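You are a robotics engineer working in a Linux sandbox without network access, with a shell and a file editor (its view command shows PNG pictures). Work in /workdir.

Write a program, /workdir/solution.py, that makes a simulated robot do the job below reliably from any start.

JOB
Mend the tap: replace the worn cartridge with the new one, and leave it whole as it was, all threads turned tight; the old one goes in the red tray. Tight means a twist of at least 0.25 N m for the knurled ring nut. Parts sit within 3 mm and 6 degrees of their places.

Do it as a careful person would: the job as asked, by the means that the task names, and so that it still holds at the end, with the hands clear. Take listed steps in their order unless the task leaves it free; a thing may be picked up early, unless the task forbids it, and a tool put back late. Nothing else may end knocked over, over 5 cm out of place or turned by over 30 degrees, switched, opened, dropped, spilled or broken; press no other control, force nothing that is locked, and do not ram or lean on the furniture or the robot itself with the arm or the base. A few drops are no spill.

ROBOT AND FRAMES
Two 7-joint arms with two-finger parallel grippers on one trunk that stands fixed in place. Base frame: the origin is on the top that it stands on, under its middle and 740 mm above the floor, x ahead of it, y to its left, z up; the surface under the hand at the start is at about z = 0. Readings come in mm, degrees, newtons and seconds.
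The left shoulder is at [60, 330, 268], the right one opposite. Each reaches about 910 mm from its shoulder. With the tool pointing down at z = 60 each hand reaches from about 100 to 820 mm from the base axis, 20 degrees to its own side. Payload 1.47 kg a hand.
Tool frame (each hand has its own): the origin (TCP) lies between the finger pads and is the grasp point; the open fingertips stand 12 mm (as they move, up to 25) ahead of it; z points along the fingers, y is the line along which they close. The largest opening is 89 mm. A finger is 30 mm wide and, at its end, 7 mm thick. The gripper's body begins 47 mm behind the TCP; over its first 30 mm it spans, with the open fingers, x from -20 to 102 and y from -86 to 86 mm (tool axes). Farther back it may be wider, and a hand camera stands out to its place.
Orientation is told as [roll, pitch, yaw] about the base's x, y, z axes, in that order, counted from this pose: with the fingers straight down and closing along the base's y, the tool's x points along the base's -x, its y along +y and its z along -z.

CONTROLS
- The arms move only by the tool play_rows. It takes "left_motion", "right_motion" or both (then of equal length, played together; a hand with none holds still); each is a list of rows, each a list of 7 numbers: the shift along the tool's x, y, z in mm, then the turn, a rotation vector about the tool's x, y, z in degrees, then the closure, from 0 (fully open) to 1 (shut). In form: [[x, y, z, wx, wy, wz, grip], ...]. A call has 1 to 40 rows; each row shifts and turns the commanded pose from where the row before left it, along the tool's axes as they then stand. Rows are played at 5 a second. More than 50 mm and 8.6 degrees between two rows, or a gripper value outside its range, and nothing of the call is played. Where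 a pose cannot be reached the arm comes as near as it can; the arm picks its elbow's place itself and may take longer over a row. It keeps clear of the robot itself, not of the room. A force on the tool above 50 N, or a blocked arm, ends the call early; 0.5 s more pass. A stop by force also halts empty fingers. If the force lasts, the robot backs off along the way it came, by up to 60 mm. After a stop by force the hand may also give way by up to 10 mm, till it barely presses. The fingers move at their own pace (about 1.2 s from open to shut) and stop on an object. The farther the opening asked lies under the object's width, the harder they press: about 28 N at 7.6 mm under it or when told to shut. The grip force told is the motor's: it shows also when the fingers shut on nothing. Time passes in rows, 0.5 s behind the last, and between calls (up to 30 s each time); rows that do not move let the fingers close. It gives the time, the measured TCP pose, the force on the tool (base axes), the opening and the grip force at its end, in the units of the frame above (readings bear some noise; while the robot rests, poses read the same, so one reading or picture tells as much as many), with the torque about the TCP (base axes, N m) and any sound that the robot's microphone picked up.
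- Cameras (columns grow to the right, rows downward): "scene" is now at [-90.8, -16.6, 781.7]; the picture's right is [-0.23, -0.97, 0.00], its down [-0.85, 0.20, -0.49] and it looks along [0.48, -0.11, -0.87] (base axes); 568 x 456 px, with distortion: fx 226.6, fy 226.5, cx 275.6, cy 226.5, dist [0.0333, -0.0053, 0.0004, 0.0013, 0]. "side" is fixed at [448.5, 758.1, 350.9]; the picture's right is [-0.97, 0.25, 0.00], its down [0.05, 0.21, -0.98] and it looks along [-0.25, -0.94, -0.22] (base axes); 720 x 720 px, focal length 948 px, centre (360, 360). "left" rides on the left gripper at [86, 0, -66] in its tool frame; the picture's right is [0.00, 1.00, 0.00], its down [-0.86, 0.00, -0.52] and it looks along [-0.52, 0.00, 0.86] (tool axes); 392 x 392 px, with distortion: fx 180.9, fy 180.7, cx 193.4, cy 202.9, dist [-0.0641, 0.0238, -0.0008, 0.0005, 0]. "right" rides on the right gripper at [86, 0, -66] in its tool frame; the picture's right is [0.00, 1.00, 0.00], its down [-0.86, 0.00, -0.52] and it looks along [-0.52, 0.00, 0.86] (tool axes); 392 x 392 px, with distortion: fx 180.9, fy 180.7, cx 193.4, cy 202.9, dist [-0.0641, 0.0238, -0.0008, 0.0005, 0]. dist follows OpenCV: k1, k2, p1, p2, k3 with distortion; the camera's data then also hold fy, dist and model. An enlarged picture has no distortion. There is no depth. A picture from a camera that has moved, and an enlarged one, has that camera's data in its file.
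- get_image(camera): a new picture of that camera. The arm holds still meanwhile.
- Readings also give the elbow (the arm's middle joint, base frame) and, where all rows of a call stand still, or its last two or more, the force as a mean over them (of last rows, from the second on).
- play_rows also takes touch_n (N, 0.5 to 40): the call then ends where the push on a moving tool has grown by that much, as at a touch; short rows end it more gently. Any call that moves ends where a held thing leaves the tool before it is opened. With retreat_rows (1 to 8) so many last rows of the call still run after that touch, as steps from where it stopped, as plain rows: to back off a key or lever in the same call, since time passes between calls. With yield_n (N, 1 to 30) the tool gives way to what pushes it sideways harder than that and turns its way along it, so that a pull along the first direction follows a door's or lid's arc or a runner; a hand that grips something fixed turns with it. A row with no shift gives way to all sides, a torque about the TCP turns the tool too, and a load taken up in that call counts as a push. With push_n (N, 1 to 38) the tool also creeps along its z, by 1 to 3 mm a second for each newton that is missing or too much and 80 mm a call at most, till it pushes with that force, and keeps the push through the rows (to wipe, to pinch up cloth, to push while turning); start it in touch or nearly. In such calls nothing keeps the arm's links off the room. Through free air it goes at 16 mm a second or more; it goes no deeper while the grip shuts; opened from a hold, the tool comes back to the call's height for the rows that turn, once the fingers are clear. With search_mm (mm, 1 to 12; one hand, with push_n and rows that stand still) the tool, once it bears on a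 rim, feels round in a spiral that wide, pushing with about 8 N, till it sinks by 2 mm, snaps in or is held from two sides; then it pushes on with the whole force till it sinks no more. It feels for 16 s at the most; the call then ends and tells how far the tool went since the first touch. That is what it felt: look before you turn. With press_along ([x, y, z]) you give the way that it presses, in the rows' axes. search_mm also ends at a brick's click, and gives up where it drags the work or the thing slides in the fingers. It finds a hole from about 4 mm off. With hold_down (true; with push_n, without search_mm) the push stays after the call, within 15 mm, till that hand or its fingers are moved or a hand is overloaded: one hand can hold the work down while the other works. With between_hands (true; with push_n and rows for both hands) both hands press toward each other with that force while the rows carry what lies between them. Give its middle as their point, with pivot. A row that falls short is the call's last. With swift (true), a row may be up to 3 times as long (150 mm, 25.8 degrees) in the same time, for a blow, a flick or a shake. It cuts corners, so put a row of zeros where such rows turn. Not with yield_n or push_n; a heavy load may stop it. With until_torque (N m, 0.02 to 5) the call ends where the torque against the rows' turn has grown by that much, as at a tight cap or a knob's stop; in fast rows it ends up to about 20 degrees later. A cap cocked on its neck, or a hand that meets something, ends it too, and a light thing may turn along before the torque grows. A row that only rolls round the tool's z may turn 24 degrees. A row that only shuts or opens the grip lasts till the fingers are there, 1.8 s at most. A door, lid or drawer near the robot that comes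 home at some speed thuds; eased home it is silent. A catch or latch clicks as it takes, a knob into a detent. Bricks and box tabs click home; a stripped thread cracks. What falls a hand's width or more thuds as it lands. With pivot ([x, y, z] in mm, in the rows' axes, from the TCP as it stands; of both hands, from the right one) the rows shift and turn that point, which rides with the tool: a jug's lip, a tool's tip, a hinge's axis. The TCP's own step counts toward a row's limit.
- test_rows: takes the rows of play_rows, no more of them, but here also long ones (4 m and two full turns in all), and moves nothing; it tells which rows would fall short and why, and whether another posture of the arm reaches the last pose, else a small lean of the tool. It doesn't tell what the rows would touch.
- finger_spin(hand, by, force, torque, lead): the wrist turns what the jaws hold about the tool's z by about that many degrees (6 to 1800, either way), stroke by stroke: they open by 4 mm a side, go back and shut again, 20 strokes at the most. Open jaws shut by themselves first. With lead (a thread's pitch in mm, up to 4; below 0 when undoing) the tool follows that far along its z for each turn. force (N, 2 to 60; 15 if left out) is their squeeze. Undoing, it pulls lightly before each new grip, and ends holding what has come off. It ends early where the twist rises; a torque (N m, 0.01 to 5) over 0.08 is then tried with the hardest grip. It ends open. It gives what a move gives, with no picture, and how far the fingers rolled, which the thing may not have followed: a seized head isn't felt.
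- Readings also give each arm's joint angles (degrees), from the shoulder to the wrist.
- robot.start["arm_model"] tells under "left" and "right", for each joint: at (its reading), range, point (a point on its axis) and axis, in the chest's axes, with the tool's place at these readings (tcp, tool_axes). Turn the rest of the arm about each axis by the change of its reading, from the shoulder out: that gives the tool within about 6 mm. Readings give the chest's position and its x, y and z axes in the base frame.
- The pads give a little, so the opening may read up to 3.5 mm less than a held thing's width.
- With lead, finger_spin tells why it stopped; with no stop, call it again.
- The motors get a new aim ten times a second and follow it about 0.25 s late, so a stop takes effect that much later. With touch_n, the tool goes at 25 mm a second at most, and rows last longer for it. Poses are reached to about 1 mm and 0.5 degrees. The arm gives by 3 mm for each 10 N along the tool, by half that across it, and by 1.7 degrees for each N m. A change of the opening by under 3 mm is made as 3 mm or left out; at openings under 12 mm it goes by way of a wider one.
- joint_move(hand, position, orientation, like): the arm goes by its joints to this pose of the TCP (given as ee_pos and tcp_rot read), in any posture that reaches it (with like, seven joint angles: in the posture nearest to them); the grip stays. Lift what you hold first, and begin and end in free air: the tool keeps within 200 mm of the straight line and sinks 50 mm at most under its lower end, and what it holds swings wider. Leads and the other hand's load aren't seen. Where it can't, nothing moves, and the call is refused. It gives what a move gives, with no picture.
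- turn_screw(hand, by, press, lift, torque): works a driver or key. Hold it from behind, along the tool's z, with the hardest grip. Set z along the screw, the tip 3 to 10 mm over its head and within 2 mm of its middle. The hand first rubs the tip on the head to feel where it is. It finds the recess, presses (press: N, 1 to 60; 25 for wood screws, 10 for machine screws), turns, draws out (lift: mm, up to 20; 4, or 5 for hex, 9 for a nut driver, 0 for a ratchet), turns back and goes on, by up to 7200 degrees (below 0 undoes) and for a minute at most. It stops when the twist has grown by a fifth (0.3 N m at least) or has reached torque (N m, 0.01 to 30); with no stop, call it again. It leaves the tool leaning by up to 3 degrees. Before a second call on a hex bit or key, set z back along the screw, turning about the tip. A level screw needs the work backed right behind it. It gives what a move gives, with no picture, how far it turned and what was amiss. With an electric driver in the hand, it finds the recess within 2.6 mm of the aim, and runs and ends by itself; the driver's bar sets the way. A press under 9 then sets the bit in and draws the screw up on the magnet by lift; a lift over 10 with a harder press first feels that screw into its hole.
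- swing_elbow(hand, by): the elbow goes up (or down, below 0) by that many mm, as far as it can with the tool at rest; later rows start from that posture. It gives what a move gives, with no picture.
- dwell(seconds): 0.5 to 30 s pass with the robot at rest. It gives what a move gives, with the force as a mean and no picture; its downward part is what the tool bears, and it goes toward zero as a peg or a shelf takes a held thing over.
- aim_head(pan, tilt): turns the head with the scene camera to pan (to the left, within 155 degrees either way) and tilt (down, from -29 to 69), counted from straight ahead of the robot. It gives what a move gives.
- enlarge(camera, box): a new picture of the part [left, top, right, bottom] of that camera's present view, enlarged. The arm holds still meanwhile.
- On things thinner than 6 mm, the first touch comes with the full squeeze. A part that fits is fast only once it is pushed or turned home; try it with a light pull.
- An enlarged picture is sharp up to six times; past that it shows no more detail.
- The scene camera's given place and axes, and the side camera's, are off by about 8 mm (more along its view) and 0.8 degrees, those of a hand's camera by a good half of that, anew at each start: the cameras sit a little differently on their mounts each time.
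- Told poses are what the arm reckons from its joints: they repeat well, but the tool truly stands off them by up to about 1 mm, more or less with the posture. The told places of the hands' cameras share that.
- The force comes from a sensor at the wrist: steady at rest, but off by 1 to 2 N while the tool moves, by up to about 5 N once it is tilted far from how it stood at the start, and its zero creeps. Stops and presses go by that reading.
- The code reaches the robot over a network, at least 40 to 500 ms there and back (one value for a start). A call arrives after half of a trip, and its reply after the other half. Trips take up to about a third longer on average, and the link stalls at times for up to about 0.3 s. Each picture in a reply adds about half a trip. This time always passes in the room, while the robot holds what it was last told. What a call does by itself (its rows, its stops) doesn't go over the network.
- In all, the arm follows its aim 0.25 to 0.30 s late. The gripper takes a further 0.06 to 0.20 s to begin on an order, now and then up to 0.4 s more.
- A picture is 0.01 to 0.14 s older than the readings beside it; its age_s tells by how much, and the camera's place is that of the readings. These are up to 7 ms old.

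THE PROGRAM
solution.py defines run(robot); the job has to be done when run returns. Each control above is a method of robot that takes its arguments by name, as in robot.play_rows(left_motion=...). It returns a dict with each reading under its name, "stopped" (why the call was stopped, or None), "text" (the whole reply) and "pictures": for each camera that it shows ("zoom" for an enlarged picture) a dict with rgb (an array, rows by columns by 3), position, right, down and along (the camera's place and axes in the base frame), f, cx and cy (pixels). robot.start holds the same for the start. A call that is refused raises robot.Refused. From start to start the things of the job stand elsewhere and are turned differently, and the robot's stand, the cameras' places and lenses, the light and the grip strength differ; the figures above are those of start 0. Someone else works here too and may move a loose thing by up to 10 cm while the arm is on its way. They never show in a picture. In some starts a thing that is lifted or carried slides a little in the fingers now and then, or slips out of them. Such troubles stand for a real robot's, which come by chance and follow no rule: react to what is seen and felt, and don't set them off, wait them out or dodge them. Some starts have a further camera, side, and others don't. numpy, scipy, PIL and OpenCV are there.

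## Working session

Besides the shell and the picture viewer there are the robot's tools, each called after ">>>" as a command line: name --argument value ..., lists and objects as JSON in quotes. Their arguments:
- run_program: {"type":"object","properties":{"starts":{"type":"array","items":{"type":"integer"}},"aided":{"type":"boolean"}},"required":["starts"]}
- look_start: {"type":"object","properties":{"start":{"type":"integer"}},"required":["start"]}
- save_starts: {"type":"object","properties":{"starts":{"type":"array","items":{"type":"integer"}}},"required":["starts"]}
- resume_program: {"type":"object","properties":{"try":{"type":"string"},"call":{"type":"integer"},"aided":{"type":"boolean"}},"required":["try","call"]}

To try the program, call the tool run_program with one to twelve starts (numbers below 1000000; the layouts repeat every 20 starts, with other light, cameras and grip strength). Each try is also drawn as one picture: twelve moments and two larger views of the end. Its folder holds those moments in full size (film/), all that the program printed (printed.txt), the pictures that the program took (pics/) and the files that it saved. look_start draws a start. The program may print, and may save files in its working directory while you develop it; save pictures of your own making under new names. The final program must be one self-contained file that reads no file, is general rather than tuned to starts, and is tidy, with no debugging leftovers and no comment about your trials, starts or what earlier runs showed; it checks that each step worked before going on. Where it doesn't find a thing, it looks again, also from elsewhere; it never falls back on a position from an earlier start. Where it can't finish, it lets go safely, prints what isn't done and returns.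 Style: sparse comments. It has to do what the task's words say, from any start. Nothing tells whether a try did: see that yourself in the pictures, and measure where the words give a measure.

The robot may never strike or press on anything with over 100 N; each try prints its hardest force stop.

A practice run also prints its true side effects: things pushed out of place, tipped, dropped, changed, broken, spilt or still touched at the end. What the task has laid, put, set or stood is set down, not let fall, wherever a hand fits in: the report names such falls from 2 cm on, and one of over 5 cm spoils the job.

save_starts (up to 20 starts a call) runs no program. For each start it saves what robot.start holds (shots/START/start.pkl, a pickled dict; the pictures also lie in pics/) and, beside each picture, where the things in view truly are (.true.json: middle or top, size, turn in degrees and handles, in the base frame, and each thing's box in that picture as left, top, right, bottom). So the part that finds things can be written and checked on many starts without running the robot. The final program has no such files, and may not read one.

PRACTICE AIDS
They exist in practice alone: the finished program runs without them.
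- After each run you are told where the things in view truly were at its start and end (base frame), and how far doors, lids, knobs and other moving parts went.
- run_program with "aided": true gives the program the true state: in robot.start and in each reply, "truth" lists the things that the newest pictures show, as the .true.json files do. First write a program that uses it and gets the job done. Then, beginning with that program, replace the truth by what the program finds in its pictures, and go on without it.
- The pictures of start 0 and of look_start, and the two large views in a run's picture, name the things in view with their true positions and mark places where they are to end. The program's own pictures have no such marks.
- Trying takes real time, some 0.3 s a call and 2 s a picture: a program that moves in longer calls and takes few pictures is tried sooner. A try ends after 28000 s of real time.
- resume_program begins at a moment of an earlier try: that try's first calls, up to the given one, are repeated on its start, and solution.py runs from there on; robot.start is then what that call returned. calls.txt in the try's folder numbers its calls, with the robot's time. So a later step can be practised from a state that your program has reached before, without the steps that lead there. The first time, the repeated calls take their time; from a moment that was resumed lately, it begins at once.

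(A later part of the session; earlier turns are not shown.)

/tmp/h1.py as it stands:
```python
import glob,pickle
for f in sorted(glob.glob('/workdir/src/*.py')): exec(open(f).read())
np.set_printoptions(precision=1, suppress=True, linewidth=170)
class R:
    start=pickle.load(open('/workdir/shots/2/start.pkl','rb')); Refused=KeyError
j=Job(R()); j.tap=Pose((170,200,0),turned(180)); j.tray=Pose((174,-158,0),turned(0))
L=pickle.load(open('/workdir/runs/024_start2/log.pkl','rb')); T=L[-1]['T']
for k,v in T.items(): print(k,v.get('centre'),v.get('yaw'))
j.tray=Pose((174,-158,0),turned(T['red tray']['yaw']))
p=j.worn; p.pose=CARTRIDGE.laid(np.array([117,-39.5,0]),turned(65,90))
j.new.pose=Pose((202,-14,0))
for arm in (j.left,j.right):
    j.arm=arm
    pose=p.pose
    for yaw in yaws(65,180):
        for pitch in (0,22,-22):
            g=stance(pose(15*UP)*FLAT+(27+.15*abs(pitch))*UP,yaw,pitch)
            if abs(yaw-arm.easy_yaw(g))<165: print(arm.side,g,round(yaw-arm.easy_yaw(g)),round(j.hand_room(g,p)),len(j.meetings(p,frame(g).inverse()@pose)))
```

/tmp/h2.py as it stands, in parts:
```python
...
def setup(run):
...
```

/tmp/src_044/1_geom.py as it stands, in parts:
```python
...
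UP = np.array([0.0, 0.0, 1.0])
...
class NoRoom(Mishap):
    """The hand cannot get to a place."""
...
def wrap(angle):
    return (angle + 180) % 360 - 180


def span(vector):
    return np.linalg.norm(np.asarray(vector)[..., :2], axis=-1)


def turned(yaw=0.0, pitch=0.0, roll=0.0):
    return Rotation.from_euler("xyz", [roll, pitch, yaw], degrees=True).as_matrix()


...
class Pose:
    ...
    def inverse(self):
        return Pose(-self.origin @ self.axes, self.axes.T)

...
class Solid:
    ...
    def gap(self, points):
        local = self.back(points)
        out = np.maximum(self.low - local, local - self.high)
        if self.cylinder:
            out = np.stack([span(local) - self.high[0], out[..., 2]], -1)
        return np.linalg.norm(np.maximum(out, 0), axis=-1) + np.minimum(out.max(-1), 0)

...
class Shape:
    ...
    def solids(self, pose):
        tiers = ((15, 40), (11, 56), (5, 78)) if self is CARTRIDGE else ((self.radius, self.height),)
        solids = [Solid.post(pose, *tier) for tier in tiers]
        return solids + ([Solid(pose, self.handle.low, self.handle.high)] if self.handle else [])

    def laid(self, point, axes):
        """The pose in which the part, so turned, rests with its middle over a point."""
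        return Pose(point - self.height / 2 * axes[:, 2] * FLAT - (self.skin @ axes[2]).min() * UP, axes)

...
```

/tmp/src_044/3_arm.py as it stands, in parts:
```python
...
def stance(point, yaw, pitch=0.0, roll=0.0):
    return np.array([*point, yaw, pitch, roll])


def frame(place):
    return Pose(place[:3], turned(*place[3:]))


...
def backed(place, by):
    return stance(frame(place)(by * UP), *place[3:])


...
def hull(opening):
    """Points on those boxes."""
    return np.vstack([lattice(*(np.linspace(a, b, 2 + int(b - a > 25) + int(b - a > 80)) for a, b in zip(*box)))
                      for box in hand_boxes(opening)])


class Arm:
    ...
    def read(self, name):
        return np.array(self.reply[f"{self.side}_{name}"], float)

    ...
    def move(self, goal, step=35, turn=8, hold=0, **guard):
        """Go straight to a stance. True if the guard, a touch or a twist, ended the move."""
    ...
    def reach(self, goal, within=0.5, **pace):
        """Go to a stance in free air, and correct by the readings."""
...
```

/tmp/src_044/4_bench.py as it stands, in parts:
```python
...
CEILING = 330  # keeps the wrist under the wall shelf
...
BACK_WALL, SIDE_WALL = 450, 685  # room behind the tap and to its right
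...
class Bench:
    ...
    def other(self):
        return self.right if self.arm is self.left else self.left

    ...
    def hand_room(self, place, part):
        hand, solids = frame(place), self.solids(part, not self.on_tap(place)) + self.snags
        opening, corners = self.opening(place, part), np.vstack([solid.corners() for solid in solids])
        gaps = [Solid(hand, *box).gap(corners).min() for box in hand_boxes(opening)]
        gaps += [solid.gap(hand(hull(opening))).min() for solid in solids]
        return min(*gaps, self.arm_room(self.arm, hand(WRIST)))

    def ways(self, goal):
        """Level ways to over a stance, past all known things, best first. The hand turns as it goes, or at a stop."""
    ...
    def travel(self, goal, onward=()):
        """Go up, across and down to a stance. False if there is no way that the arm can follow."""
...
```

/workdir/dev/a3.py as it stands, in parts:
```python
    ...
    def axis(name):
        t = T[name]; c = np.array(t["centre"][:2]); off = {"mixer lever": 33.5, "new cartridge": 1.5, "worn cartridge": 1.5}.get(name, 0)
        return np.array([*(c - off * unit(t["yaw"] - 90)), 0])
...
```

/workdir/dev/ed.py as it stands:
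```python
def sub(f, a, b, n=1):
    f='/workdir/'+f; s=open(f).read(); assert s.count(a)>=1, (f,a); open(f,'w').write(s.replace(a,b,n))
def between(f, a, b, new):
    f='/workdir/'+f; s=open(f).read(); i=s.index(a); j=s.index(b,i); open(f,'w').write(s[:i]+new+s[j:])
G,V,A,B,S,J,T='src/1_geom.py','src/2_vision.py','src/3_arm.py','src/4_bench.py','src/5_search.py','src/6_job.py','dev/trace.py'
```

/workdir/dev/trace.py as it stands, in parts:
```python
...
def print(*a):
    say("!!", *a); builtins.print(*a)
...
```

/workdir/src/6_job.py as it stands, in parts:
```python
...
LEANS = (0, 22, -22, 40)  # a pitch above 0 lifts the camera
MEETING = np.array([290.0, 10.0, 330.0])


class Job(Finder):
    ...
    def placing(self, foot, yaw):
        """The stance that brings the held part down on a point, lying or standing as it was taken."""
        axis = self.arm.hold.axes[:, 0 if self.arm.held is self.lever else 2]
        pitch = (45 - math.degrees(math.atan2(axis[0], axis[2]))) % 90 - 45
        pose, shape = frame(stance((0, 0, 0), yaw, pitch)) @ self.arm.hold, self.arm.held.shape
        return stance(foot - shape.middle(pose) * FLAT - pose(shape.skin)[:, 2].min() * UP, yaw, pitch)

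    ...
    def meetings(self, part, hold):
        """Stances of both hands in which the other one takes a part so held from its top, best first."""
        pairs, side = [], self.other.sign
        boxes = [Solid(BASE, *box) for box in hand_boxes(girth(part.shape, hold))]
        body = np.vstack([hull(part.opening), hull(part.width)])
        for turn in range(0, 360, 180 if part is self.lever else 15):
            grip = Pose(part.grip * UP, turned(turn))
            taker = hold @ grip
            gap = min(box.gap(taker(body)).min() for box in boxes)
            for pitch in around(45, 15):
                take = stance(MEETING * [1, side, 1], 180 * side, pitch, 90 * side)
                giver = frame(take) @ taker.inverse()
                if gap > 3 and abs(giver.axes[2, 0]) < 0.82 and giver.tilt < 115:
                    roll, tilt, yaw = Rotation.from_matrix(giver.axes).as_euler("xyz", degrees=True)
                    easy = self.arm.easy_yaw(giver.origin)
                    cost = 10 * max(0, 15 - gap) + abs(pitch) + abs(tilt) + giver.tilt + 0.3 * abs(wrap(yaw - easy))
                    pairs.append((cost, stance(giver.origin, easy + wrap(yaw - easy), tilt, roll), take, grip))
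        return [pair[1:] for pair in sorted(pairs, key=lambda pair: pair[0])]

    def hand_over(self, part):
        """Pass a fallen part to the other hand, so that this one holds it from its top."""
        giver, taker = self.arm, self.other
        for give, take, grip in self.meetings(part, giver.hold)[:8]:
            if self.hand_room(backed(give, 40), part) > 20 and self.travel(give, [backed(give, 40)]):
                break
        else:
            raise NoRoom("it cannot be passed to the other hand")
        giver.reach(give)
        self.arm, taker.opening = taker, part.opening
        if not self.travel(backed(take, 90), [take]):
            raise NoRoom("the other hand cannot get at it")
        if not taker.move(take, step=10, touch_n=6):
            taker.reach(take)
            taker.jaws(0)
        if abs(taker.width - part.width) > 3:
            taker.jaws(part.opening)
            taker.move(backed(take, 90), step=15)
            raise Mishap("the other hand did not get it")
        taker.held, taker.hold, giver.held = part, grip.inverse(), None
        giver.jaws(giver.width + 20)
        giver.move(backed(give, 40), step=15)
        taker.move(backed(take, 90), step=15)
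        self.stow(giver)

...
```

```bash
cd /workdir && n=$(grep -n "#992 play_rows" runs/045_start166/log.txt | cut -d: -f1); sed -n "$n,\$p" runs/045_start166/log.txt | grep -v "test_rows" | head -24 | cut -c1-190; grep "#70[3-5] test\|#75[5-7] test" runs/045_start166/log.txt | cut -c1-170; cat /tmp/h2.py
```

```text
   #992 play_rows ['left hand out of reach, approached as far as the arm can: row 5 (row 5: the arm would meet the other arm; short by 4.0 mm and 0.0 degrees)']
        approach dome [190.3 -24.6  30.4  50.1 -22.4   0. ] strain -60 room 26 q [ 63.8   7.3  19.2 128.  -21.1  62.5 -33.8] [18s]
        release dome #999 t=478 at l [190.7 -25.1  30.7  50.4 -22.4  -0.2] F=[ 0.1 -0.3  0.5] w=64.0 
      stow  right [ 469.5 -355.   329.5  -40.     0.1   -0.1] q [  -6.3  -13.2    2.5  114.1    0.5   79.3 -144. ] left [176.3 -43.  204.8  50.4 -22.3  -0.3] q [ 65.6  -2.3  16.3 122.9 -16.4
    free_hands  #1003 t=482 at l [176.3 -43.  204.8  50.4 -22.3  -0.3] F=[-0.2 -0.5  0.1] w=64.0 [36s]
      approach dome [190.5 -25.4 200.  120.    0.    0. ] strain 10 room 93 q [ 56.2 -15.7  12.9 137.5   4.   58.3   6.2] 
        approach dome [190.5 -25.5 200.   30.    0.    0. ] strain -80 room 83 q [ 69.  -15.6   0.7 138.    0.3  57.6 -80.5] 
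      identify dome at [190.5 -25.5   0. ] [[0.7, 0.73]] -> 0.68 (array([189.5, -26.3,  16.5]), 180, 1) TILTED [190.0, -26.0, 17.0] 180 yaw -8.0 z [0.0, 33.0] 
    search dome {'name': 'chrome dome', 'centre': [190.0, -26.0, 17.0], 'size': [51.0, 51.0, 33.0], 'yaw': -8.0, 'tilt': 180, 'foot_top_z': [0.0, 33.0]} 
        approach dome [189.5 -26.3  27.  135.    0.    0. ] strain 25 room 34 q [ 53.1  -3.   17.1 146.4   1.6  36.5  23.7] 
      grasp dome #1019 t=510 at l [189.3 -26.4  27.  134.7   0.    0. ] F=[-0.3  0.   1.1] w=51.6 
        stow  left [289.2 399.8 331.1 180.3  -0.2  -0.2] q [ -3.4 -48.   -8.1 138.   -6.3  89.9  -8.5] left [289.2 399.8 331.1 180.3  -0.2  -0.2] q [ -3.4 -48.   -8.1 138.   -6.3  89.9  -8.5
      hand_over dome #1043 t=550 at r [ 289.3 -100.2  329.8 -180.7   44.9  -90.6] F=[-2.1  2.1  0.6] w=51.6 [42s]
    retrieve dome #1043 t=550 at r [ 289.3 -100.2  329.8 -180.7   44.9  -90.6] F=[-2.1  2.1  0.6] w=51.6 [57s]
        approach dome [ 190.   -25.    26.  -143.1    0.     0. ] strain -30 room 26 q [ 62.1 -16.5   5.  154.2   2.2  42.4  28.2] 
        release dome #1053 t=581 at r [ 190.2  -26.1   26.9 -143.    -0.1    0. ] F=[-0.5  0.8  0.4] w=64.8 
        sight dome [0.37] [192.6 -25.6   0. ] 82.0 err [3.6 0.4 0. ] 
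      stow  right [ 469.5 -354.8  329.6  -39.9    0.1    0. ] q [  40.6  -17.4  -37.7  113.9  -10.6   80.3 -134.1] left [289.2 399.8 331.1 180.3  -0.2  -0.2] q [ -3.4 -48.   -8.1 138.   -6.3
    free_hands  #1062 t=557 at l [289.2 399.8 331.1 180.3  -0.2  -0.2] F=[-0.3 -0.4  0.4] w=71.6 [35s]
      approach dome [190.2 -26.2 200.  120.    0.    0. ] strain 10 room 91 q [ 32.8 -18.8  34.7 137.3  12.5  58.9  -0.3] 
        approach dome [190. -26. 200.  30.   0.   0.] strain -80 room 83 q [ 46.2 -16.4  22.2 137.4   7.6  58.4 -86.4] 
      identify dome at [190. -26.   0.] [[0.66, 0.66]] -> 0.66 (array([188.9, -26.5,  16.4]), 0, 0) err [-0.1 -0.5  0. ] 
    search dome {'name': 'chrome dome', 'centre': [189.0, -26.0, 17.0], 'size': [51.0, 51.0, 33.0], 'yaw': -88.0, 'tilt': 0, 'foot_top_z': [0.0, 33.0]} 
  recover dome #1072 t=610 at l [190.8 -27.  200.1  30.2   0.3   0.3] F=[-0.5  0.1  0.5] w=71.6 [157s]
   #703 test_rows ['left hand would fall short: row 1, 2, 3, 4 (row 1: the arm would meet the other arm; short by 32.0 mm and 0.0 degrees; another pos']
   #704 test_rows ['left hand would fall short: row 1, 2, 3, 4 (row 1: the arm would meet the other arm; short by 32.0 mm and 0.0 degrees; another pos']
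   #705 test_rows ['left hand would fall short: row 1, 2, 3, 4 (row 1: the arm would meet the other arm; short by 32.0 mm and 0.0 degrees; another pos']
   #755 test_rows ['left hand would fall short: row 1 (row 1: the arm would meet the other arm; short by 12.0 mm and 0.0 degrees; another posture of t']
   #756 test_rows ['left hand would fall short: row 1 (row 1: the arm would meet the other arm; short by 12.0 mm and 0.0 degrees; another posture of t']
   #757 test_rows ['left hand would fall short: row 1 (row 1: the arm would meet the other arm; short by 12.0 mm and 0.0 degrees; another posture of t']
exec(open('/tmp/h1.py').read().split("L=pickle")[0])
def setup(run):
    L=pickle.load(open(f'/workdir/runs/{run}/log.pkl','rb')); T=L[-1]['T']
    j.tap=Pose(L[-1]['tap'][0],turned(L[-1]['tap'][1])); t=T['red tray']; j.tray=Pose(np.array(t['centre'])*FLAT,turned(t['yaw']))
    import re
    txt=open(f'/workdir/runs/{run}/log.txt').read()
    lf=np.array(re.findall(r'leaflet \[(.*?)\]',txt)[-1].split(),float); j.leaflet=Solid(Pose(lf,turned(T['leaflet']['yaw']+90,27)),(0,-225,-100),(200,225,305))
    for p,n in zip(j.parts,('mixer lever','chrome dome','knurled ring nut','worn cartridge','new cartridge')):
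        t=T.get(n); p.pose=None
        if t and t['tilt']<5:
            off={"mixer lever": 33.5, "new cartridge": 1.5, "worn cartridge": 1.5}.get(n, 0)
            p.pose=Pose(np.array([*t['centre'][:2],t['foot_top_z'][0]])-off*unit(t['yaw']-90),turned(t['yaw']-90))
    return L
def table(p,grips):
    for arm in (j.left,j.right):
        j.arm=arm; rows=[]
        for g,c in grips(p):
            st=g[3]-arm.easy_yaw(g); w=frame(g)(WRIST)-arm.shoulder
            if abs(st)<165: rows.append((round(j.hand_room(g,p),1),g,round(st),round(span(w)),round(bearing(w)),c))
        for r in sorted(rows,key=lambda r:-r[0])[:6]: print(arm.side,*r)
```

```bash
cd /workdir && cat /tmp/h1.py | head -30; cat > /tmp/m1.py <<'EOF'
exec(open('/tmp/h2.py').read())
setup('045_start168')
j.nut.pose=None
def put(arm,st,elbow,w):
    arm.aim=np.array(st,float); arm.reply={**arm.reply,f'{arm.side}_ee_pos':st[:3],f'{arm.side}_tcp_rot':[st[5],st[4],wrap(st[3])],f'{arm.side}_elbow':elbow,f'{arm.side}_gripper_width':w}
j.arm=j.left; j.left.held=j.nut
pose=Pose((356.5,398.2,22.2),turned(-34,90))@Pose(-8.9*UP)
j.left.hold=frame(stance((356.8,397.9,29.8),55.7)).inverse()@pose
ms=j.meetings(j.nut,j.left.hold)
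for give,take,grip in ms[:8]:
    put(j.left,give,[250,250,560],18); put(j.right,stance((470,-260,330),-40),[150,-330,560],0); j.right.opening=j.nut.opening
    j.arm=j.right
    w=list(j.ways(backed(take,90)))
    print(give,take,len(w)); j.arm=j.left
EOF
python3 /tmp/m1.py
```

```text
import glob,pickle
for f in sorted(glob.glob('/workdir/src/*.py')): exec(open(f).read())
np.set_printoptions(precision=1, suppress=True, linewidth=170)
class R:
    start=pickle.load(open('/workdir/shots/2/start.pkl','rb')); Refused=KeyError
j=Job(R()); j.tap=Pose((170,200,0),turned(180)); j.tray=Pose((174,-158,0),turned(0))
L=pickle.load(open('/workdir/runs/024_start2/log.pkl','rb')); T=L[-1]['T']
for k,v in T.items(): print(k,v.get('centre'),v.get('yaw'))
j.tray=Pose((174,-158,0),turned(T['red tray']['yaw']))
p=j.worn; p.pose=CARTRIDGE.laid(np.array([117,-39.5,0]),turned(65,90))
j.new.pose=Pose((202,-14,0))
for arm in (j.left,j.right):
    j.arm=arm
    pose=p.pose
    for yaw in yaws(65,180):
        for pitch in (0,22,-22):
            g=stance(pose(15*UP)*FLAT+(27+.15*abs(pitch))*UP,yaw,pitch)
            if abs(yaw-arm.easy_yaw(g))<165: print(arm.side,g,round(yaw-arm.easy_yaw(g)),round(j.hand_room(g,p)),len(j.meetings(p,frame(g).inverse()@pose)))
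[284.6   4.7 335.3  -0.4 -45.    0.3] [ 290.  -10.  330. -180.  -45.  -90.] 1
[295.3   4.7 335.4  -0.4  45.   -0.3] [ 290.  -10.  330. -180.   45.  -90.] 0
```

```bash
cd /workdir && cat >> /tmp/m1.py <<'EOF'
j.arm=j.right; arm=j.right; start=arm.aim; goal=backed(take,90)
body=hull(round(max(arm.opening,arm.width)))
S1=j.solids(); solids=S1+j.other.solids()
stops = [start[:3] + share * (goal - start)[:3] for share in (0, 1, 0.7, 0.4)]
courses = [[start, goal]] + [[start, np.r_[stop, start[3:]], np.r_[stop, goal[3:]], goal] for stop in stops]
for course in courses:
    path = np.vstack([np.linspace(a, b, 2 + int(span(b - a) / 35 + np.abs(b - a)[3:].sum() / 20)) for a, b in zip(course, course[1:])])
    swept = np.vstack([frame(place)(body) for place in path])
    print([(i-len(S1),round(s.gap(swept).min()),s.pose.origin) for i,s in enumerate(solids) if s.gap(swept).min()<=10])
EOF
python3 /tmp/m1.py
```

```text
[284.6   4.7 335.3  -0.4 -45.    0.3] [ 290.  -10.  330. -180.  -45.  -90.] 1
[295.3   4.7 335.4  -0.4  45.   -0.3] [ 290.  -10.  330. -180.   45.  -90.] 0
[(-18, 5, array([270.4, 249.7,   0. ]))]
[(-18, -130, array([270.4, 249.7,   0. ]))]
[(0, -12, array([295.3,   4.7, 335.4])), (1, -17, array([295.3,   4.7, 335.4])), (2, -11, array([295.3,   4.7, 335.4])), (7, 6, array([295.3,   4.7, 335.4])), (9, -8, array([295.3,   4.7, 335.4]))]
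[(-18, -17, array([270.4, 249.7,   0. ])), (0, 6, array([295.3,   4.7, 335.4])), (1, 2, array([295.3,   4.7, 335.4])), (9, 0, array([295.3,   4.7, 335.4]))]
[(-18, -66, array([270.4, 249.7,   0. ]))]
```

```bash
cd /workdir && python3 - <<'EOF'
exec(open('/workdir/dev/ed.py').read())
sub(J,"MEETING = np.array([290.0, 10.0, 330.0])\n","")
sub(J,'''        pairs, side = [], self.other.sign
''','''        pairs, side = [], self.other.sign
        meeting = (290, max(0, self.tap.origin[1] - SIDE_WALL + 510) + 10 * side, CEILING)
''')
sub(J,"stance(MEETING * [1, side, 1], 180 * side","stance(meeting, 180 * side")
between(J,'''            if self.hand_room(backed(give, 40), part) > 20''','''        if not taker.move(take, step=10''','''            if self.hand_room(backed(give, 40), part) > 20 and self.travel(give, [backed(give, 40)]):
                giver.reach(give)
                self.arm, taker.opening = taker, part.opening
                if self.travel(backed(take, 90), [take]):
                    break
                self.arm = giver
        else:
            raise NoRoom("it cannot be passed to the other hand")
''')
sub(J,'''        pitch = (45 - math.degrees(math.atan2(axis[0], axis[2]))) % 90 - 45
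''','''        pitch = (45 - math.degrees(math.atan2(axis[0], axis[2]))) % 90 - 45 if abs(axis[1]) < 0.9 else 0
''')
EOF
cat > /tmp/m2.py <<'EOF'
exec(open('/tmp/h2.py').read())
def put(arm,st,elbow,w):
    arm.aim=np.array(st,float); arm.reply={**arm.reply,f'{arm.side}_ee_pos':st[:3],f'{arm.side}_tcp_rot':[st[5],st[4],wrap(st[3])],f'{arm.side}_elbow':elbow,f'{arm.side}_gripper_width':w}
cases=[(j.nut,turned(0,90),90,8.9,18),(j.nut,turned(0,90),0,8.9,44),(j.nut,turned(0,180),0,8.9,44),(j.dome,turned(0,180),0,16,51),(j.dome,turned(0,90),90,16,33),(j.worn,turned(0,90),0,15,30),(j.worn,turned(0,90),180,15,30),(j.worn,turned(0,90),0,30,30)]
for run in sys.argv[1:]:
  setup(run); print(run,j.tap.origin,j.leaflet.pose.origin)
  for giver,taker in ((j.left,j.right),(j.right,j.left)):
    out=[]
    for p,axes,yaw,h,w in cases:
        old=p.pose; pose=p.shape.laid(np.array([300.,0,0]),axes); pt=pose(h*UP)+8*UP; pt[2]=max(pt[2],27)
        j.arm=giver; giver.held=p; taker.held=None; giver.hold=frame(stance(pt,yaw)).inverse()@pose
        r=''
        for give,take,grip in j.meetings(p,giver.hold)[:8]:
            j.arm=giver
            put(giver,give,[200,giver.sign*350,560],w)
            if j.hand_room(backed(give,40),p)<=20: r+='r'; continue
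            home=stance((470,np.clip(j.tap.origin[1]-SIDE_WALL+180,-420,-260),330),-40) if taker is j.right else stance((290,400,330),180)
            put(taker,home,[150,taker.sign*330,560],0); taker.opening=p.opening; j.arm=taker
            r+=str(len(list(j.ways(backed(take,90)))))
        out.append(r); giver.held=None
    print('  ',giver.side,out)
EOF
sed -i '1i import sys' /tmp/m2.py; python3 /tmp/m2.py 045_start168 045_start170 045_start162 045_start147 045_start160 044_start152 045_start163 | grep -v "^[a-z]"
```

```text
045_start168 [270.4 249.7   0. ] [406.  395.5   0. ]
   left ['r2', '', '23233322', '32233322', 'r2r', '22222222', '22121111', '']
   right ['4r', '', '55555555', '55555555', 'r4r', '55555555', 'r4444444', '']
045_start170 [220.1 199.6   0. ] [410.1 213.    0. ]
   left ['r2', '', '23233322', '32233322', 'r2r', '22222222', 'r2121111', '']
   right ['4r', '', '55555555', '55555555', 'r4r', '55555555', 'r4444444', '']
045_start162 [169.3 200.2   0. ] [310.  233.5   0. ]
   left ['r1', '', '20202200', '20020022', 'r0r', '11101101', 'r0010000', '']
   right ['4r', '', '55555555', '55555555', 'r4r', '55555555', 'r4444444', '']
045_start147 [170.  149.8   0. ] [402.  125.5   0. ]
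   left ['r1', '', '02202200', '20020022', 'r0r', '11101101', 'r0010000', '']
   right ['4r', '', '55555555', '55555555', 'r4r', '55555555', 'r4444444', '']
045_start160 [319.4  50.2   0. ] [466.  40.   0.]
   left ['r3', '', '34434433', '43343344', 'r3r', '33333333', 'r3333333', '']
   right ['4r', '', '55555555', '55555555', 'r4r', '55555555', 'r4444444', '']
044_start152 [169.8 100.1   0. ] [286.5 106.9   0. ]
   left ['r1', '', '02202200', '20020022', 'r0r', '11101101', 'r0010111', '']
   right ['3r', '', '41144412', '31133312', 'r0r', '55555555', 'r4104444', '']
045_start163 [170.2 149.9   0. ] [342.7 286.4   0. ]
   left ['r1', '', '02202200', '20020022', 'r0r', '11111111', 'r1010000', '']
   right ['4r', '', '55555555', '55555555', 'r4r', '55555555', 'r4444444', '']
```

```bash
cd /workdir && python3 - <<'EOF'
exec(open('/workdir/dev/ed.py').read())
sub(J,'''                if self.travel(backed(take, 90), [take]):
''','''                ready = stance(backed(take, 240)[:3], take[3])
                if self.travel(ready) and self.travel(backed(take, 90), [take]):
''')
s=open('/tmp/m2.py').read()
s=s.replace("r+=str(len(list(j.ways(backed(take,90)))))","ready=stance(backed(take,240)[:3],take[3]); a=len(list(j.ways(ready))); put(taker,ready,[150,taker.sign*330,560],0); r+=str(min(a,len(list(j.ways(backed(take,90))))))")
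open('/tmp/m2.py','w').write(s)
EOF
python3 /tmp/m2.py 045_start168 045_start162 045_start147 044_start152 045_start163 | grep -v "^[a-z]"; cat dev/drop.py
```

```text
045_start168 [270.4 249.7   0. ] [406.  395.5   0. ]
   left ['r6', '', '48488844', '84488844', 'r2r', '88888888', '66363666', '']
   right ['8r', '', '105510101055', '105510101055', 'r3r', '1010101010101010', 'r8448888', '']
045_start162 [169.3 200.2   0. ] [310.  233.5   0. ]
   left ['r6', '', '84848844', '84484488', 'r2r', '88888888', 'r6363666', '']
   right ['8r', '', '105510101055', '105510101055', 'r3r', '1010101010101010', 'r8448888', '']
045_start147 [170.  149.8   0. ] [402.  125.5   0. ]
   left ['r6', '', '48848844', '84484488', 'r2r', '88888888', 'r6363666', '']
   right ['8r', '', '105510101055', '105510101055', 'r3r', '1010101010101010', 'r8448888', '']
044_start152 [169.8 100.1   0. ] [286.5 106.9   0. ]
   left ['r8', '', '510105101055', '105510551010', 'r3r', '1010101010101010', 'r8484888', '']
   right ['8r', '', '102210101022', '102210101022', 'r1r', '1010101010101010', 'r8118888', '']
045_start163 [170.2 149.9   0. ] [342.7 286.4   0. ]
   left ['r6', '', '48848844', '84484488', 'r2r', '88888888', 'r6363666', '']
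   right ['8r', '', '105510101055', '105510101055', 'r3r', '1010101010101010', 'r8448888', '']

# test: let a carried part go at a random moment, as a slip would
RNG, DROP = [], {"left": None, "count": 0}
def dropper(spy, name, kw):
    if name != "play_rows" or not JOB: return
    if not RNG: RNG.append(np.random.default_rng(zlib.crc32(np.round(spy.start["left_ee_pos"], 1).tobytes()) + SEED))
    job = JOB[0]; arm = job.left; rng = RNG[0]
    if "left_motion" not in kw or not arm.held or any(s.split(":")[0] in ("unscrew", "tighten", "regrip", "bear", "recover", "snug") for s in STACK) or arm.opening > 0 or "until_torque" in kw:
        return
    rows = kw["left_motion"]
    if DROP.get("step") is not STEP[0]:
        DROP["step"] = STEP[0]; DROP["left"] = rng.uniform(5, 380) if rng.random() < CHANCE else None
    if DROP["left"] is None or max(abs(r[5]) for r in rows) > 7.5 and max(np.linalg.norm(r[:3]) for r in rows) < 1: return
    for k, row in enumerate(rows):
        DROP["left"] -= np.linalg.norm(row[:3]) * (np.linalg.norm(row[:3]) > 1.9)
        if DROP["left"] < 0:
            DROP["left"] = None; DROP["count"] += 1
            g = 1 - (arm.width + 9) / WIDEST
            r = spy.robot.play_rows(left_motion=rows[:k + 1] + [[0, 0, 0, 0, 0, 0, g], [0, 0, 0, 0, 0, 0, g], [0, 0, 0, 0, 0, 0, g], [0, 0, 0, 0, 0, 0, 1]], **{a: b for a, b in kw.items() if a != "left_motion"})
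            spy.n += 1; arm.reply = {**arm.reply, **r}; arm.aim = arm.measured
            say("#### DROP", arm.held.name, "/".join(STACK), state())
            raise Mishap("the held thing left the tool")
HOOK.append(dropper)
STEP, SEED, CHANCE = [None], 1, 0.4
_transfer = Job.transfer
def transfer(self, *a):
    STEP[0] = object(); return _transfer(self, *a)
Job.transfer = transfer
```

```bash
cd /workdir && ./mk dev/trace.py && cp -r src /tmp/src_046
```

```text
(no output)
```

>>> run_program --starts '[168,152,166,172,173,174,175,176,177,178,179,187]' --aided true

```text
start 168: the program ran to its end; ended at 854 s after 469 calls; force stops 0; side effects: none; picture: runs/046_start168/film.png
truly, at the start (base frame, mm): new cartridge middle [165.0, 116.0, 39.0], turned -72.0 degrees; chrome dome middle [270.0, 250.0, 122.0], turned -90.0 degrees; mixer lever middle [236.0, 250.0, 158.0], turned -90.0 degrees; worn cartridge middle [268.0, 250.0, 121.0], turned -90.0 degrees; scrap top [357.0, 55.0, 4.0], turned -83.0 degrees; red tray middle [357.0, 55.0, 13.0], turned -83.0 degrees; leaflet middle [511.0, 395.0, 133.0], turned -87.0 degrees
truly, at the end (base frame, mm): new cartridge middle [165.0, 116.0, 39.0], turned -72.0 degrees; knurled ring nut middle [218.0, 383.0, 9.0], turned -38.0 degrees; chrome dome middle [489.0, 75.0, 17.0], turned -106.0 degrees; mixer lever middle [187.0, 19.0, 14.0], turned -124.0 degrees; worn cartridge middle [268.0, 250.0, 121.0], turned -90.0 degrees; scrap top [357.0, 55.0, 4.0], turned -83.0 degrees; leaflet middle [511.0, 395.0, 133.0], turned -87.0 degrees; red tray middle [357.0, 55.0, 13.0], turned -83.0 degrees
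ring nut: stopped in row 5 (left hand): the held thing left the tool; the commanded pose is now the measured one
ring nut: stopped in row 10 (right hand): the arm was blocked (forearm on something outside); the commanded pose is now the measured one
ring nut: stopped in row 1 (left hand): the held thing left the tool; the commanded pose is now the measured one
ring nut: stopped in row 9 (right hand): the arm was blocked (forearm on something outside); the commanded pose is now the measured one
ring nut: stopped in row 8 (right hand): the arm was blocked (forearm on something outside); the commanded pose is now the measured one
ring nut: stopped in row 8 (right hand): the arm was blocked (forearm on something outside); the commanded pose is now the measured one
ring nut: stopped in row 8 (right hand): the arm was blocked (forearm on something outside); the commanded pose is now the measured one
ring nut: stopped in row 8 (right hand): the arm was blocked (forearm on something outside); the commanded pose is now the measured one
Stopped: the ring nut could not be handled. Not done: unscrew the ring nut, put the worn cartridge in the tray, fit the new cartridge, tighten the ring nut, snap the dome on, snap the lever on.

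start 152: the program ran to its end; ended at 692 s after 452 calls; force stops 0; side effects: none; picture: runs/046_start152/film.png
truly, at the start (base frame, mm): new cartridge middle [191.0, -41.0, 39.0], turned 149.0 degrees; chrome dome middle [170.0, 100.0, 122.0], turned -90.0 degrees; mixer lever middle [136.0, 100.0, 158.0], turned -90.0 degrees; worn cartridge middle [168.0, 100.0, 121.0], turned -90.0 degrees; scrap top [142.0, -165.0, 4.0], turned -109.0 degrees; leaflet middle [386.0, 137.0, 133.0], turned -72.0 degrees
truly, at the end (base frame, mm): new cartridge middle [169.0, 100.0, 121.0], turned -90.0 degrees; chrome dome middle [170.0, 100.0, 122.0], turned -90.0 degrees; mixer lever middle [137.0, 101.0, 158.0], turned -91.0 degrees; worn cartridge middle [140.0, -170.0, 43.0], turned -80.0 degrees; scrap top [142.0, -165.0, 4.0], turned -109.0 degrees; red tray middle [142.0, -165.0, 13.0], turned -109.0 degrees; leaflet middle [386.0, 137.0, 133.0], turned -72.0 degrees

start 166: the program ran to its end; ended at 670 s after 439 calls; force stops 0; side effects: none; picture: runs/046_start166/film.png
truly, at the start (base frame, mm): new cartridge middle [293.0, -20.0, 39.0], turned -7.0 degrees; chrome dome middle [220.0, 150.0, 122.0], turned -90.0 degrees; mixer lever middle [186.0, 150.0, 158.0], turned -90.0 degrees; worn cartridge middle [218.0, 150.0, 121.0], turned -90.0 degrees; scrap top [278.0, -179.0, 4.0], turned -69.0 degrees; leaflet middle [492.0, 273.0, 133.0], turned -74.0 degrees; red tray middle [278.0, -179.0, 13.0], turned -69.0 degrees
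truly, at the end (base frame, mm): new cartridge middle [218.0, 150.0, 121.0], turned -91.0 degrees; chrome dome middle [220.0, 150.0, 122.0], turned -82.0 degrees; mixer lever middle [186.0, 149.0, 158.0], turned -89.0 degrees; worn cartridge middle [278.0, -182.0, 43.0], turned -112.0 degrees; scrap top [278.0, -179.0, 4.0], turned -69.0 degrees; red tray middle [278.0, -179.0, 13.0], turned -69.0 degrees

start 172: the program ran to its end; ended at 893 s after 471 calls; force stops 0; side effects: none; picture: runs/046_start172/film.png
truly, at the start (base frame, mm): new cartridge middle [191.0, -41.0, 39.0], turned 149.0 degrees; chrome dome middle [170.0, 100.0, 122.0], turned -90.0 degrees; mixer lever middle [136.0, 100.0, 158.0], turned -90.0 degrees; scrap top [142.0, -165.0, 4.0], turned -109.0 degrees; leaflet middle [386.0, 137.0, 133.0], turned -72.0 degrees; red tray middle [142.0, -165.0, 13.0], turned -109.0 degrees
truly, at the end (base frame, mm): new cartridge middle [169.0, 100.0, 121.0], turned -91.0 degrees; chrome dome middle [170.0, 100.0, 122.0], turned -90.0 degrees; mixer lever middle [137.0, 100.0, 158.0], turned -91.0 degrees; worn cartridge middle [140.0, -168.0, 43.0], turned -80.0 degrees; scrap top [142.0, -165.0, 4.0], turned -109.0 degrees; red tray middle [142.0, -165.0, 13.0], turned -109.0 degrees; leaflet middle [386.0, 137.0, 133.0], turned -72.0 degrees
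lever: stopped in row 6 (left hand): the held thing left the tool; the commanded pose is now the measured one

start 173: the program ran to its end; ended at 652 s after 448 calls; force stops 0; side effects: none; picture: runs/046_start173/film.png
truly, at the start (base frame, mm): new cartridge middle [346.0, -12.0, 39.0], turned -111.0 degrees; chrome dome middle [270.0, 100.0, 122.0], turned -90.0 degrees; mixer lever middle [236.0, 100.0, 158.0], turned -90.0 degrees; worn cartridge middle [268.0, 100.0, 121.0], turned -90.0 degrees; scrap top [188.0, -111.0, 4.0], turned -136.0 degrees; leaflet middle [494.0, 219.0, 133.0], turned -86.0 degrees; red tray middle [188.0, -111.0, 13.0], turned -136.0 degrees
truly, at the end (base frame, mm): new cartridge middle [268.0, 100.0, 121.0], turned -90.0 degrees; chrome dome middle [270.0, 100.0, 122.0], turned -91.0 degrees; mixer lever middle [236.0, 100.0, 158.0], turned -89.0 degrees; worn cartridge middle [188.0, -114.0, 43.0], turned -119.0 degrees; scrap top [188.0, -111.0, 4.0], turned -136.0 degrees; red tray middle [188.0, -111.0, 13.0], turned -136.0 degrees

start 174: the program ran to its end; ended at 714 s after 473 calls; force stops 0; side effects: none; picture: runs/046_start174/film.png
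truly, at the start (base frame, mm): new cartridge middle [231.0, 4.0, 39.0], turned 93.0 degrees; chrome dome middle [220.0, 150.0, 122.0], turned -90.0 degrees; mixer lever middle [186.0, 150.0, 158.0], turned -90.0 degrees; worn cartridge middle [218.0, 150.0, 121.0], turned -90.0 degrees; scrap top [129.0, -37.0, 4.0], turned -2.0 degrees; leaflet middle [487.0, 345.0, 133.0], turned -111.0 degrees; red tray middle [129.0, -37.0, 13.0], turned -2.0 degrees
truly, at the end (base frame, mm): new cartridge middle [219.0, 150.0, 121.0], turned -91.0 degrees; chrome dome middle [220.0, 150.0, 122.0], turned -90.0 degrees; mixer lever middle [187.0, 150.0, 158.0], turned -89.0 degrees; worn cartridge middle [125.0, -38.0, 43.0], turned -65.0 degrees; scrap top [129.0, -37.0, 4.0], turned -2.0 degrees; red tray middle [129.0, -37.0, 13.0], turned -2.0 degrees

start 175: the program ran to its end; ended at 676 s after 464 calls; force stops 0; side effects: none; picture: runs/046_start175/film.png
truly, at the start (base frame, mm): new cartridge middle [111.0, -1.0, 39.0], turned 177.0 degrees; chrome dome middle [170.0, 150.0, 122.0], turned -90.0 degrees; mixer lever middle [136.0, 150.0, 158.0], turned -90.0 degrees; worn cartridge middle [168.0, 150.0, 121.0], turned -90.0 degrees; scrap top [164.0, -161.0, 4.0], turned -80.0 degrees; leaflet middle [423.0, 205.0, 133.0], turned -78.0 degrees; red tray middle [164.0, -161.0, 13.0], turned -80.0 degrees
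truly, at the end (base frame, mm): new cartridge middle [168.0, 150.0, 121.0], turned -91.0 degrees; chrome dome middle [170.0, 150.0, 122.0], turned -91.0 degrees; mixer lever middle [136.0, 151.0, 158.0], turned -92.0 degrees; worn cartridge middle [163.0, -163.0, 43.0], turned -108.0 degrees; scrap top [164.0, -161.0, 4.0], turned -80.0 degrees; red tray middle [164.0, -161.0, 13.0], turned -80.0 degrees

start 176: the program ran to its end; ended at 723 s after 469 calls; force stops 0; side effects: none; picture: runs/046_start176/film.png
truly, at the start (base frame, mm): new cartridge middle [344.0, 221.0, 39.0], turned 32.0 degrees; chrome dome middle [220.0, 150.0, 122.0], turned -90.0 degrees; mixer lever middle [186.0, 150.0, 158.0], turned -90.0 degrees; worn cartridge middle [218.0, 150.0, 121.0], turned -90.0 degrees; scrap top [271.0, -38.0, 4.0], turned 109.0 degrees; leaflet middle [504.0, 165.0, 133.0], turned -97.0 degrees; contact glue tube middle [540.0, 660.0, 75.0], turned -99.0 degrees; red tray middle [271.0, -38.0, 13.0], turned 109.0 degrees
truly, at the end (base frame, mm): new cartridge middle [218.0, 150.0, 121.0], turned -90.0 degrees; chrome dome middle [220.0, 150.0, 122.0], turned -92.0 degrees; mixer lever middle [186.0, 151.0, 158.0], turned -91.0 degrees; worn cartridge middle [273.0, -41.0, 43.0], turned -45.0 degrees; scrap top [271.0, -38.0, 4.0], turned 109.0 degrees; red tray middle [271.0, -38.0, 13.0], turned 109.0 degrees; leaflet middle [504.0, 165.0, 133.0], turned -97.0 degrees

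start 177: the program ran to its end; ended at 677 s after 462 calls; force stops 0; side effects: none; picture: runs/046_start177/film.png
truly, at the start (base frame, mm): new cartridge middle [256.0, -1.0, 39.0], turned -72.0 degrees; chrome dome middle [170.0, 150.0, 122.0], turned -90.0 degrees; mixer lever middle [136.0, 150.0, 158.0], turned -90.0 degrees; worn cartridge middle [168.0, 150.0, 121.0], turned -90.0 degrees; scrap top [104.0, -128.0, 4.0], turned -153.0 degrees; leaflet middle [426.0, 159.0, 133.0], turned -82.0 degrees; contact glue tube middle [490.0, 660.0, 75.0], turned -99.0 degrees
truly, at the end (base frame, mm): new cartridge middle [168.0, 150.0, 121.0], turned -91.0 degrees; chrome dome middle [170.0, 150.0, 122.0], turned -89.0 degrees; mixer lever middle [136.0, 150.0, 158.0], turned -90.0 degrees; worn cartridge middle [100.0, -131.0, 43.0], turned -115.0 degrees; scrap top [104.0, -128.0, 4.0], turned -153.0 degrees; red tray middle [104.0, -128.0, 13.0], turned -153.0 degrees

start 178: the program ran to its end; ended at 669 s after 457 calls; force stops 0; side effects: none; picture: runs/046_start178/film.png
truly, at the start (base frame, mm): new cartridge middle [285.0, 145.0, 39.0], turned 39.0 degrees; chrome dome middle [170.0, 150.0, 122.0], turned -90.0 degrees; mixer lever middle [136.0, 150.0, 158.0], turned -90.0 degrees; worn cartridge middle [168.0, 150.0, 121.0], turned -90.0 degrees; scrap top [151.0, -81.0, 4.0], turned 59.0 degrees; leaflet middle [467.0, 330.0, 133.0], turned -78.0 degrees
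truly, at the end (base frame, mm): new cartridge middle [169.0, 150.0, 121.0], turned -91.0 degrees; chrome dome middle [170.0, 150.0, 122.0], turned -91.0 degrees; mixer lever middle [137.0, 150.0, 158.0], turned -90.0 degrees; worn cartridge middle [148.0, -83.0, 43.0], turned -79.0 degrees; scrap top [151.0, -81.0, 4.0], turned 59.0 degrees; red tray middle [151.0, -81.0, 13.0], turned 59.0 degrees

start 179: the program ran to its end; ended at 790 s after 469 calls; force stops 0; side effects: none; picture: runs/046_start179/film.png
truly, at the start (base frame, mm): new cartridge middle [358.0, -27.0, 39.0], turned 162.0 degrees; chrome dome middle [270.0, 100.0, 122.0], turned -90.0 degrees; mixer lever middle [236.0, 100.0, 158.0], turned -90.0 degrees; worn cartridge middle [268.0, 100.0, 121.0], turned -90.0 degrees; scrap top [241.0, -130.0, 4.0], turned -61.0 degrees; leaflet middle [561.0, 157.0, 133.0], turned -88.0 degrees; red tray middle [241.0, -130.0, 13.0], turned -61.0 degrees
truly, at the end (base frame, mm): new cartridge middle [269.0, 100.0, 121.0], turned -91.0 degrees; chrome dome middle [270.0, 100.0, 122.0], turned -90.0 degrees; mixer lever middle [237.0, 100.0, 158.0], turned -89.0 degrees; worn cartridge middle [242.0, -134.0, 43.0], turned -113.0 degrees; scrap top [241.0, -130.0, 4.0], turned -61.0 degrees; red tray middle [241.0, -130.0, 13.0], turned -61.0 degrees

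start 187: the program ran to its end; ended at 762 s after 663 calls; force stops 0; side effects: none; picture: runs/046_start187/film.png
truly, at the start (base frame, mm): new cartridge middle [267.0, 181.0, 39.0], turned -100.0 degrees; chrome dome middle [170.0, 150.0, 122.0], turned -90.0 degrees; mixer lever middle [136.0, 150.0, 158.0], turned -90.0 degrees; worn cartridge middle [168.0, 150.0, 121.0], turned -90.0 degrees; scrap top [52.0, -175.0, 4.0], turned -61.0 degrees; leaflet middle [504.0, 131.0, 133.0], turned -88.0 degrees
truly, at the end (base frame, mm): new cartridge middle [168.0, 150.0, 121.0], turned -91.0 degrees; chrome dome middle [170.0, 150.0, 122.0], turned -91.0 degrees; mixer lever middle [136.0, 150.0, 158.0], turned -90.0 degrees; worn cartridge middle [51.0, -139.0, 43.0], turned -60.0 degrees; scrap top [52.0, -175.0, 4.0], turned -61.0 degrees; red tray middle [52.0, -175.0, 13.0], turned -61.0 degrees
```

```bash
cd /workdir && n=$(grep -n "left the tool" runs/046_start168/log.txt | head -1 | cut -d: -f1); sed -n "$((n-1)),\$p" runs/046_start168/log.txt | grep -v "test_rows\|  approach ring\|identify\|^!!" | head -42 | cut -c1-250
```

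```text
   #170 play_rows ['stopped in row 5 (left hand): the held thing left the tool; the commanded pose is now the measured one']
  park RAISED Mishap('stopped in row 5 (left hand): the held thing left the tool; the commanded pose is now the measured one') #170 t=285 at l [340.6 373.   69.7  98.8  -0.3   0. ] F=[-0.1 -0.1  0.1] w=6.4 []
      release ring nut #172 t=289 at l [340.5 373.5  71.1  98.8  -0.3   0. ] F=[-0.2 -0.2  0.2] w=63.2 
      stow  right [ 469.7 -260.4  330.   -39.8    0.     0.2] q [  23.6  -12.8  -12.4  113.3   -2.6   79.1 -128.2] left [340.4 373.7 204.7  98.8  -0.3   0. ] q [ 15.3 -39.5 -21.4 152.7 -15.   65.6 -76.4] right [ 469.7 -260.4  330.   -39.8    0.     0
    free_hands  #175 t=292 at l [340.4 373.7 204.7  98.8  -0.3   0. ] F=[-0.3 -0.4  0.4] w=63.2 
    search ring nut {'name': 'knurled ring nut', 'centre': [357.0, 395.0, 23.0], 'size': [44.0, 44.0, 18.0], 'yaw': 75.0, 'tilt': 90, 'foot_top_z': [-5.0, 50.0]} [17s]
      grasp ring nut #192 t=322 at l [356.6 394.4  30.3 254.9   0.1  -0.1] F=[ 0.1 -0.3  0.5] w=18.0 [17s]
   #207 play_rows ['the right forearm leant on something, up to 49 N', 'stopped in row 10 (right hand): the arm was blocked (forearm on something outside); the commanded pose is now the measured one']
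      hand_over RAISED Mishap('stopped in row 10 (right hand): the arm was blocked (forearm on something outside); the commanded pose is now the measured one') #207 t=350 at r [ 291.3 -107.2  330.  -180.    21.   -41.6] F=[-0.5  0.1 -0.5] w=63.2 []
      stow  right [ 470.2 -259.1  329.6  -39.7    0.    -0.1] q [  37.6  -13.5  -24.4  113.    -5.7   79.5 -125.4] left [294.7  80.7 336.8 179.7 -44.7  -0.2] q [  9.9   3.3  20.8  99.8  22.1 115.6  33.4] right [ 470.2 -259.1  329.6  -39.7    0.    -0
   #220 play_rows ['stopped in row 1 (left hand): the held thing left the tool; the commanded pose is now the measured one']
      park RAISED Mishap('stopped in row 1 (left hand): the held thing left the tool; the commanded pose is now the measured one') #220 t=378 at l [340.5 375.6  69.9 129.3   0.1  -0.2] F=[-0.2 -0.4  0.3] w=0.0 []
      release ring nut #222 t=383 at l [340.3 375.6  69.8 129.3   0.1  -0.1] F=[-0.4 -0.3  0.3] w=63.6 
      stow  right [ 470.2 -259.2  329.6  -39.8    0.    -0.1] q [  37.6  -13.5  -24.4  113.    -5.7   79.5 -125.4] left [339.7 375.2 204.8 129.3   0.2  -0.2] q [  6.1 -38.3 -13.7 153.3  -9.3  64.3 -51.5] right [ 470.2 -259.2  329.6  -39.8    0.    -0
    free_hands  #225 t=385 at l [339.7 375.2 204.8 129.3   0.2  -0.2] F=[-0.5 -0.3  0.2] w=63.6 
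    search ring nut {'name': 'knurled ring nut', 'centre': [338.0, 379.0, 22.0], 'size': [44.0, 44.0, 18.0], 'yaw': -51.0, 'tilt': 90, 'foot_top_z': [-8.0, 52.0]} 
      grasp ring nut #243 t=418 at l [338.9 379.2  30.1 128.7  -0.2   0.3] F=[-0.1 -0.5  0. ] w=18.0 [17s]
   #256 play_rows ['the right forearm leant on something, up to 42 N', 'stopped in row 9 (right hand): the arm was blocked (forearm on something outside); the commanded pose is now the measured one']
      hand_over RAISED Mishap('stopped in row 9 (right hand): the arm was blocked (forearm on something outside); the commanded pose is now the measured one') #256 t=444 at r [ 290.7 -118.3  329.4 -179.8   16.9  -34.1] F=[-0.6  0.  -0.2] w=63.2 []
      stow  right [ 469.6 -259.7  330.5  -39.9   -0.1   -0.1] q [  41.9  -14.3  -28.1  113.1   -6.9   79.6 -124.3] left [295.7  80.1 335.7 179.5 -45.5   0.5] q [ 10.3   3.8  20.1  99.7  22.6 115.8  33.2] right [ 469.6 -259.7  330.5  -39.9   -0.1   -0
        release ring nut #270 t=475 at l [339.9 375.5  45.9 129.    0.1   0.1] F=[-0.1 -0.1  0.1] w=30.4 
      stow  right [ 469.6 -259.8  330.5  -39.9   -0.1   -0.1] q [  41.9  -14.3  -28.   113.1   -6.9   79.6 -124.3] left [339.7 375.8 205.7 129.    0.2   0. ] q [  6.3 -38.1 -14.  153.   -9.3  64.6 -51.8] right [ 469.6 -259.8  330.5  -39.9   -0.1   -0
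    free_hands  #274 t=478 at l [339.7 375.8 205.7 129.    0.2   0. ] F=[-0.1 -0.3  0. ] w=30.4 [51s]
    search ring nut {'name': 'knurled ring nut', 'centre': [340.0, 375.0, 22.0], 'size': [44.0, 44.0, 18.0], 'yaw': -51.0, 'tilt': 90, 'foot_top_z': [-8.0, 52.0]} 
      grasp ring nut #292 t=512 at l [341.  376.1  30.8 129.2   0.1   0.4] F=[-0.4 -0.1  0.1] w=18.0 
   #304 play_rows ['the right forearm leant on something, up to 123 N', 'stopped in row 8 (right hand): the arm was blocked (forearm on something outside); the commanded pose is now the measured one']
      hand_over RAISED Mishap('stopped in row 8 (right hand): the arm was blocked (forearm on something outside); the commanded pose is now the measured one') #304 t=536 at r [ 291.9 -123.7  328.9 -179.8   15.6  -30.5] F=[-0.5 -0.1 -0.1] w=63.2 []
      stow  right [ 469.7 -260.6  330.5  -40.3    0.    -0.1] q [  42.6  -14.3  -28.8  113.    -7.    79.7 -123.9] left [296.3  80.9 336.7 180.4 -44.9   0.3] q [ 10.3   3.2  19.7 100.   22.7 115.5  33.5] right [ 469.7 -260.6  330.5  -40.3    0.    -0
        release ring nut #319 t=570 at l [341.5 375.9  30.8 129.1   0.   -0.3] F=[-0.4  0.   0.6] w=30.8 
      stow  right [ 469.8 -260.6  330.5  -40.3    0.    -0.1] q [  42.6  -14.2  -28.8  113.    -7.    79.7 -123.9] left [341.4 376.  204.5 129.   -0.1  -0.1] q [  6.5 -37.7 -14.1 152.9  -9.7  64.2 -51.5] right [ 469.8 -260.6  330.5  -40.3    0.    -0
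    free_hands  #323 t=573 at l [341.4 376.  204.5 129.   -0.1  -0.1] F=[-0.3 -0.1 -0.3] w=30.8 [52s]
    search ring nut {'name': 'knurled ring nut', 'centre': [341.0, 376.0, 22.0], 'size': [44.0, 44.0, 18.0], 'yaw': -51.0, 'tilt': 90, 'foot_top_z': [-8.0, 52.0]} 
      grasp ring nut #342 t=607 at l [340.5 375.9  30.7 128.8   0.    0.2] F=[-0.5 -0.4  0.4] w=18.0 [16s]
   #354 play_rows ['the right forearm leant on something, up to 125 N', 'stopped in row 8 (right hand): the arm was blocked (forearm on something outside); the commanded pose is now the measured one']
      hand_over RAISED Mishap('stopped in row 8 (right hand): the arm was blocked (forearm on something outside); the commanded pose is now the measured one') #354 t=631 at r [ 292.  -122.9  329.1 -180.2   15.1  -29.9] F=[-0.3  0.2  0.3] w=63.2 []
      stow  right [ 470.2 -260.   329.8  -40.    -0.1    0. ] q [  42.9  -14.4  -29.   113.2   -7.1   79.4 -124. ] left [296.   79.5 336.5 180.  -45.1   0.1] q [ 10.2   3.6  20.2  99.7  22.5 115.6  33.6] right [ 470.2 -260.   329.8  -40.    -0.1    0
        release ring nut #368 t=664 at l [338.5 375.   30.5 129.   -0.1   0. ] F=[-0.1  0.   0.3] w=30.8 
      stow  right [ 470.3 -260.   329.8  -40.    -0.1    0. ] q [  42.9  -14.3  -29.   113.2   -7.1   79.4 -124. ] left [338.3 375.2 205.5 129.    0.    0. ] q [  6.4 -38.5 -14.  153.2  -9.5  64.7 -51.5] right [ 470.3 -260.   329.8  -40.    -0.1    0
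    free_hands  #372 t=667 at l [338.3 375.2 205.5 129.    0.    0. ] F=[-0.1  0.2 -0.2] w=30.8 [59s]
    search ring nut {'name': 'knurled ring nut', 'centre': [338.0, 374.0, 22.0], 'size': [44.0, 44.0, 18.0], 'yaw': -51.0, 'tilt': 90, 'foot_top_z': [-8.0, 52.0]} 
      grasp ring nut #390 t=700 at l [338.8 374.1  30.4 129.1   0.1   0.2] F=[0.  0.2 0.5] w=18.0 [15s]
   #402 play_rows ['the right forearm leant on something, up to 103 N', 'stopped in row 8 (right hand): the arm was blocked (forearm on something outside); the commanded pose is now the measured one']
```

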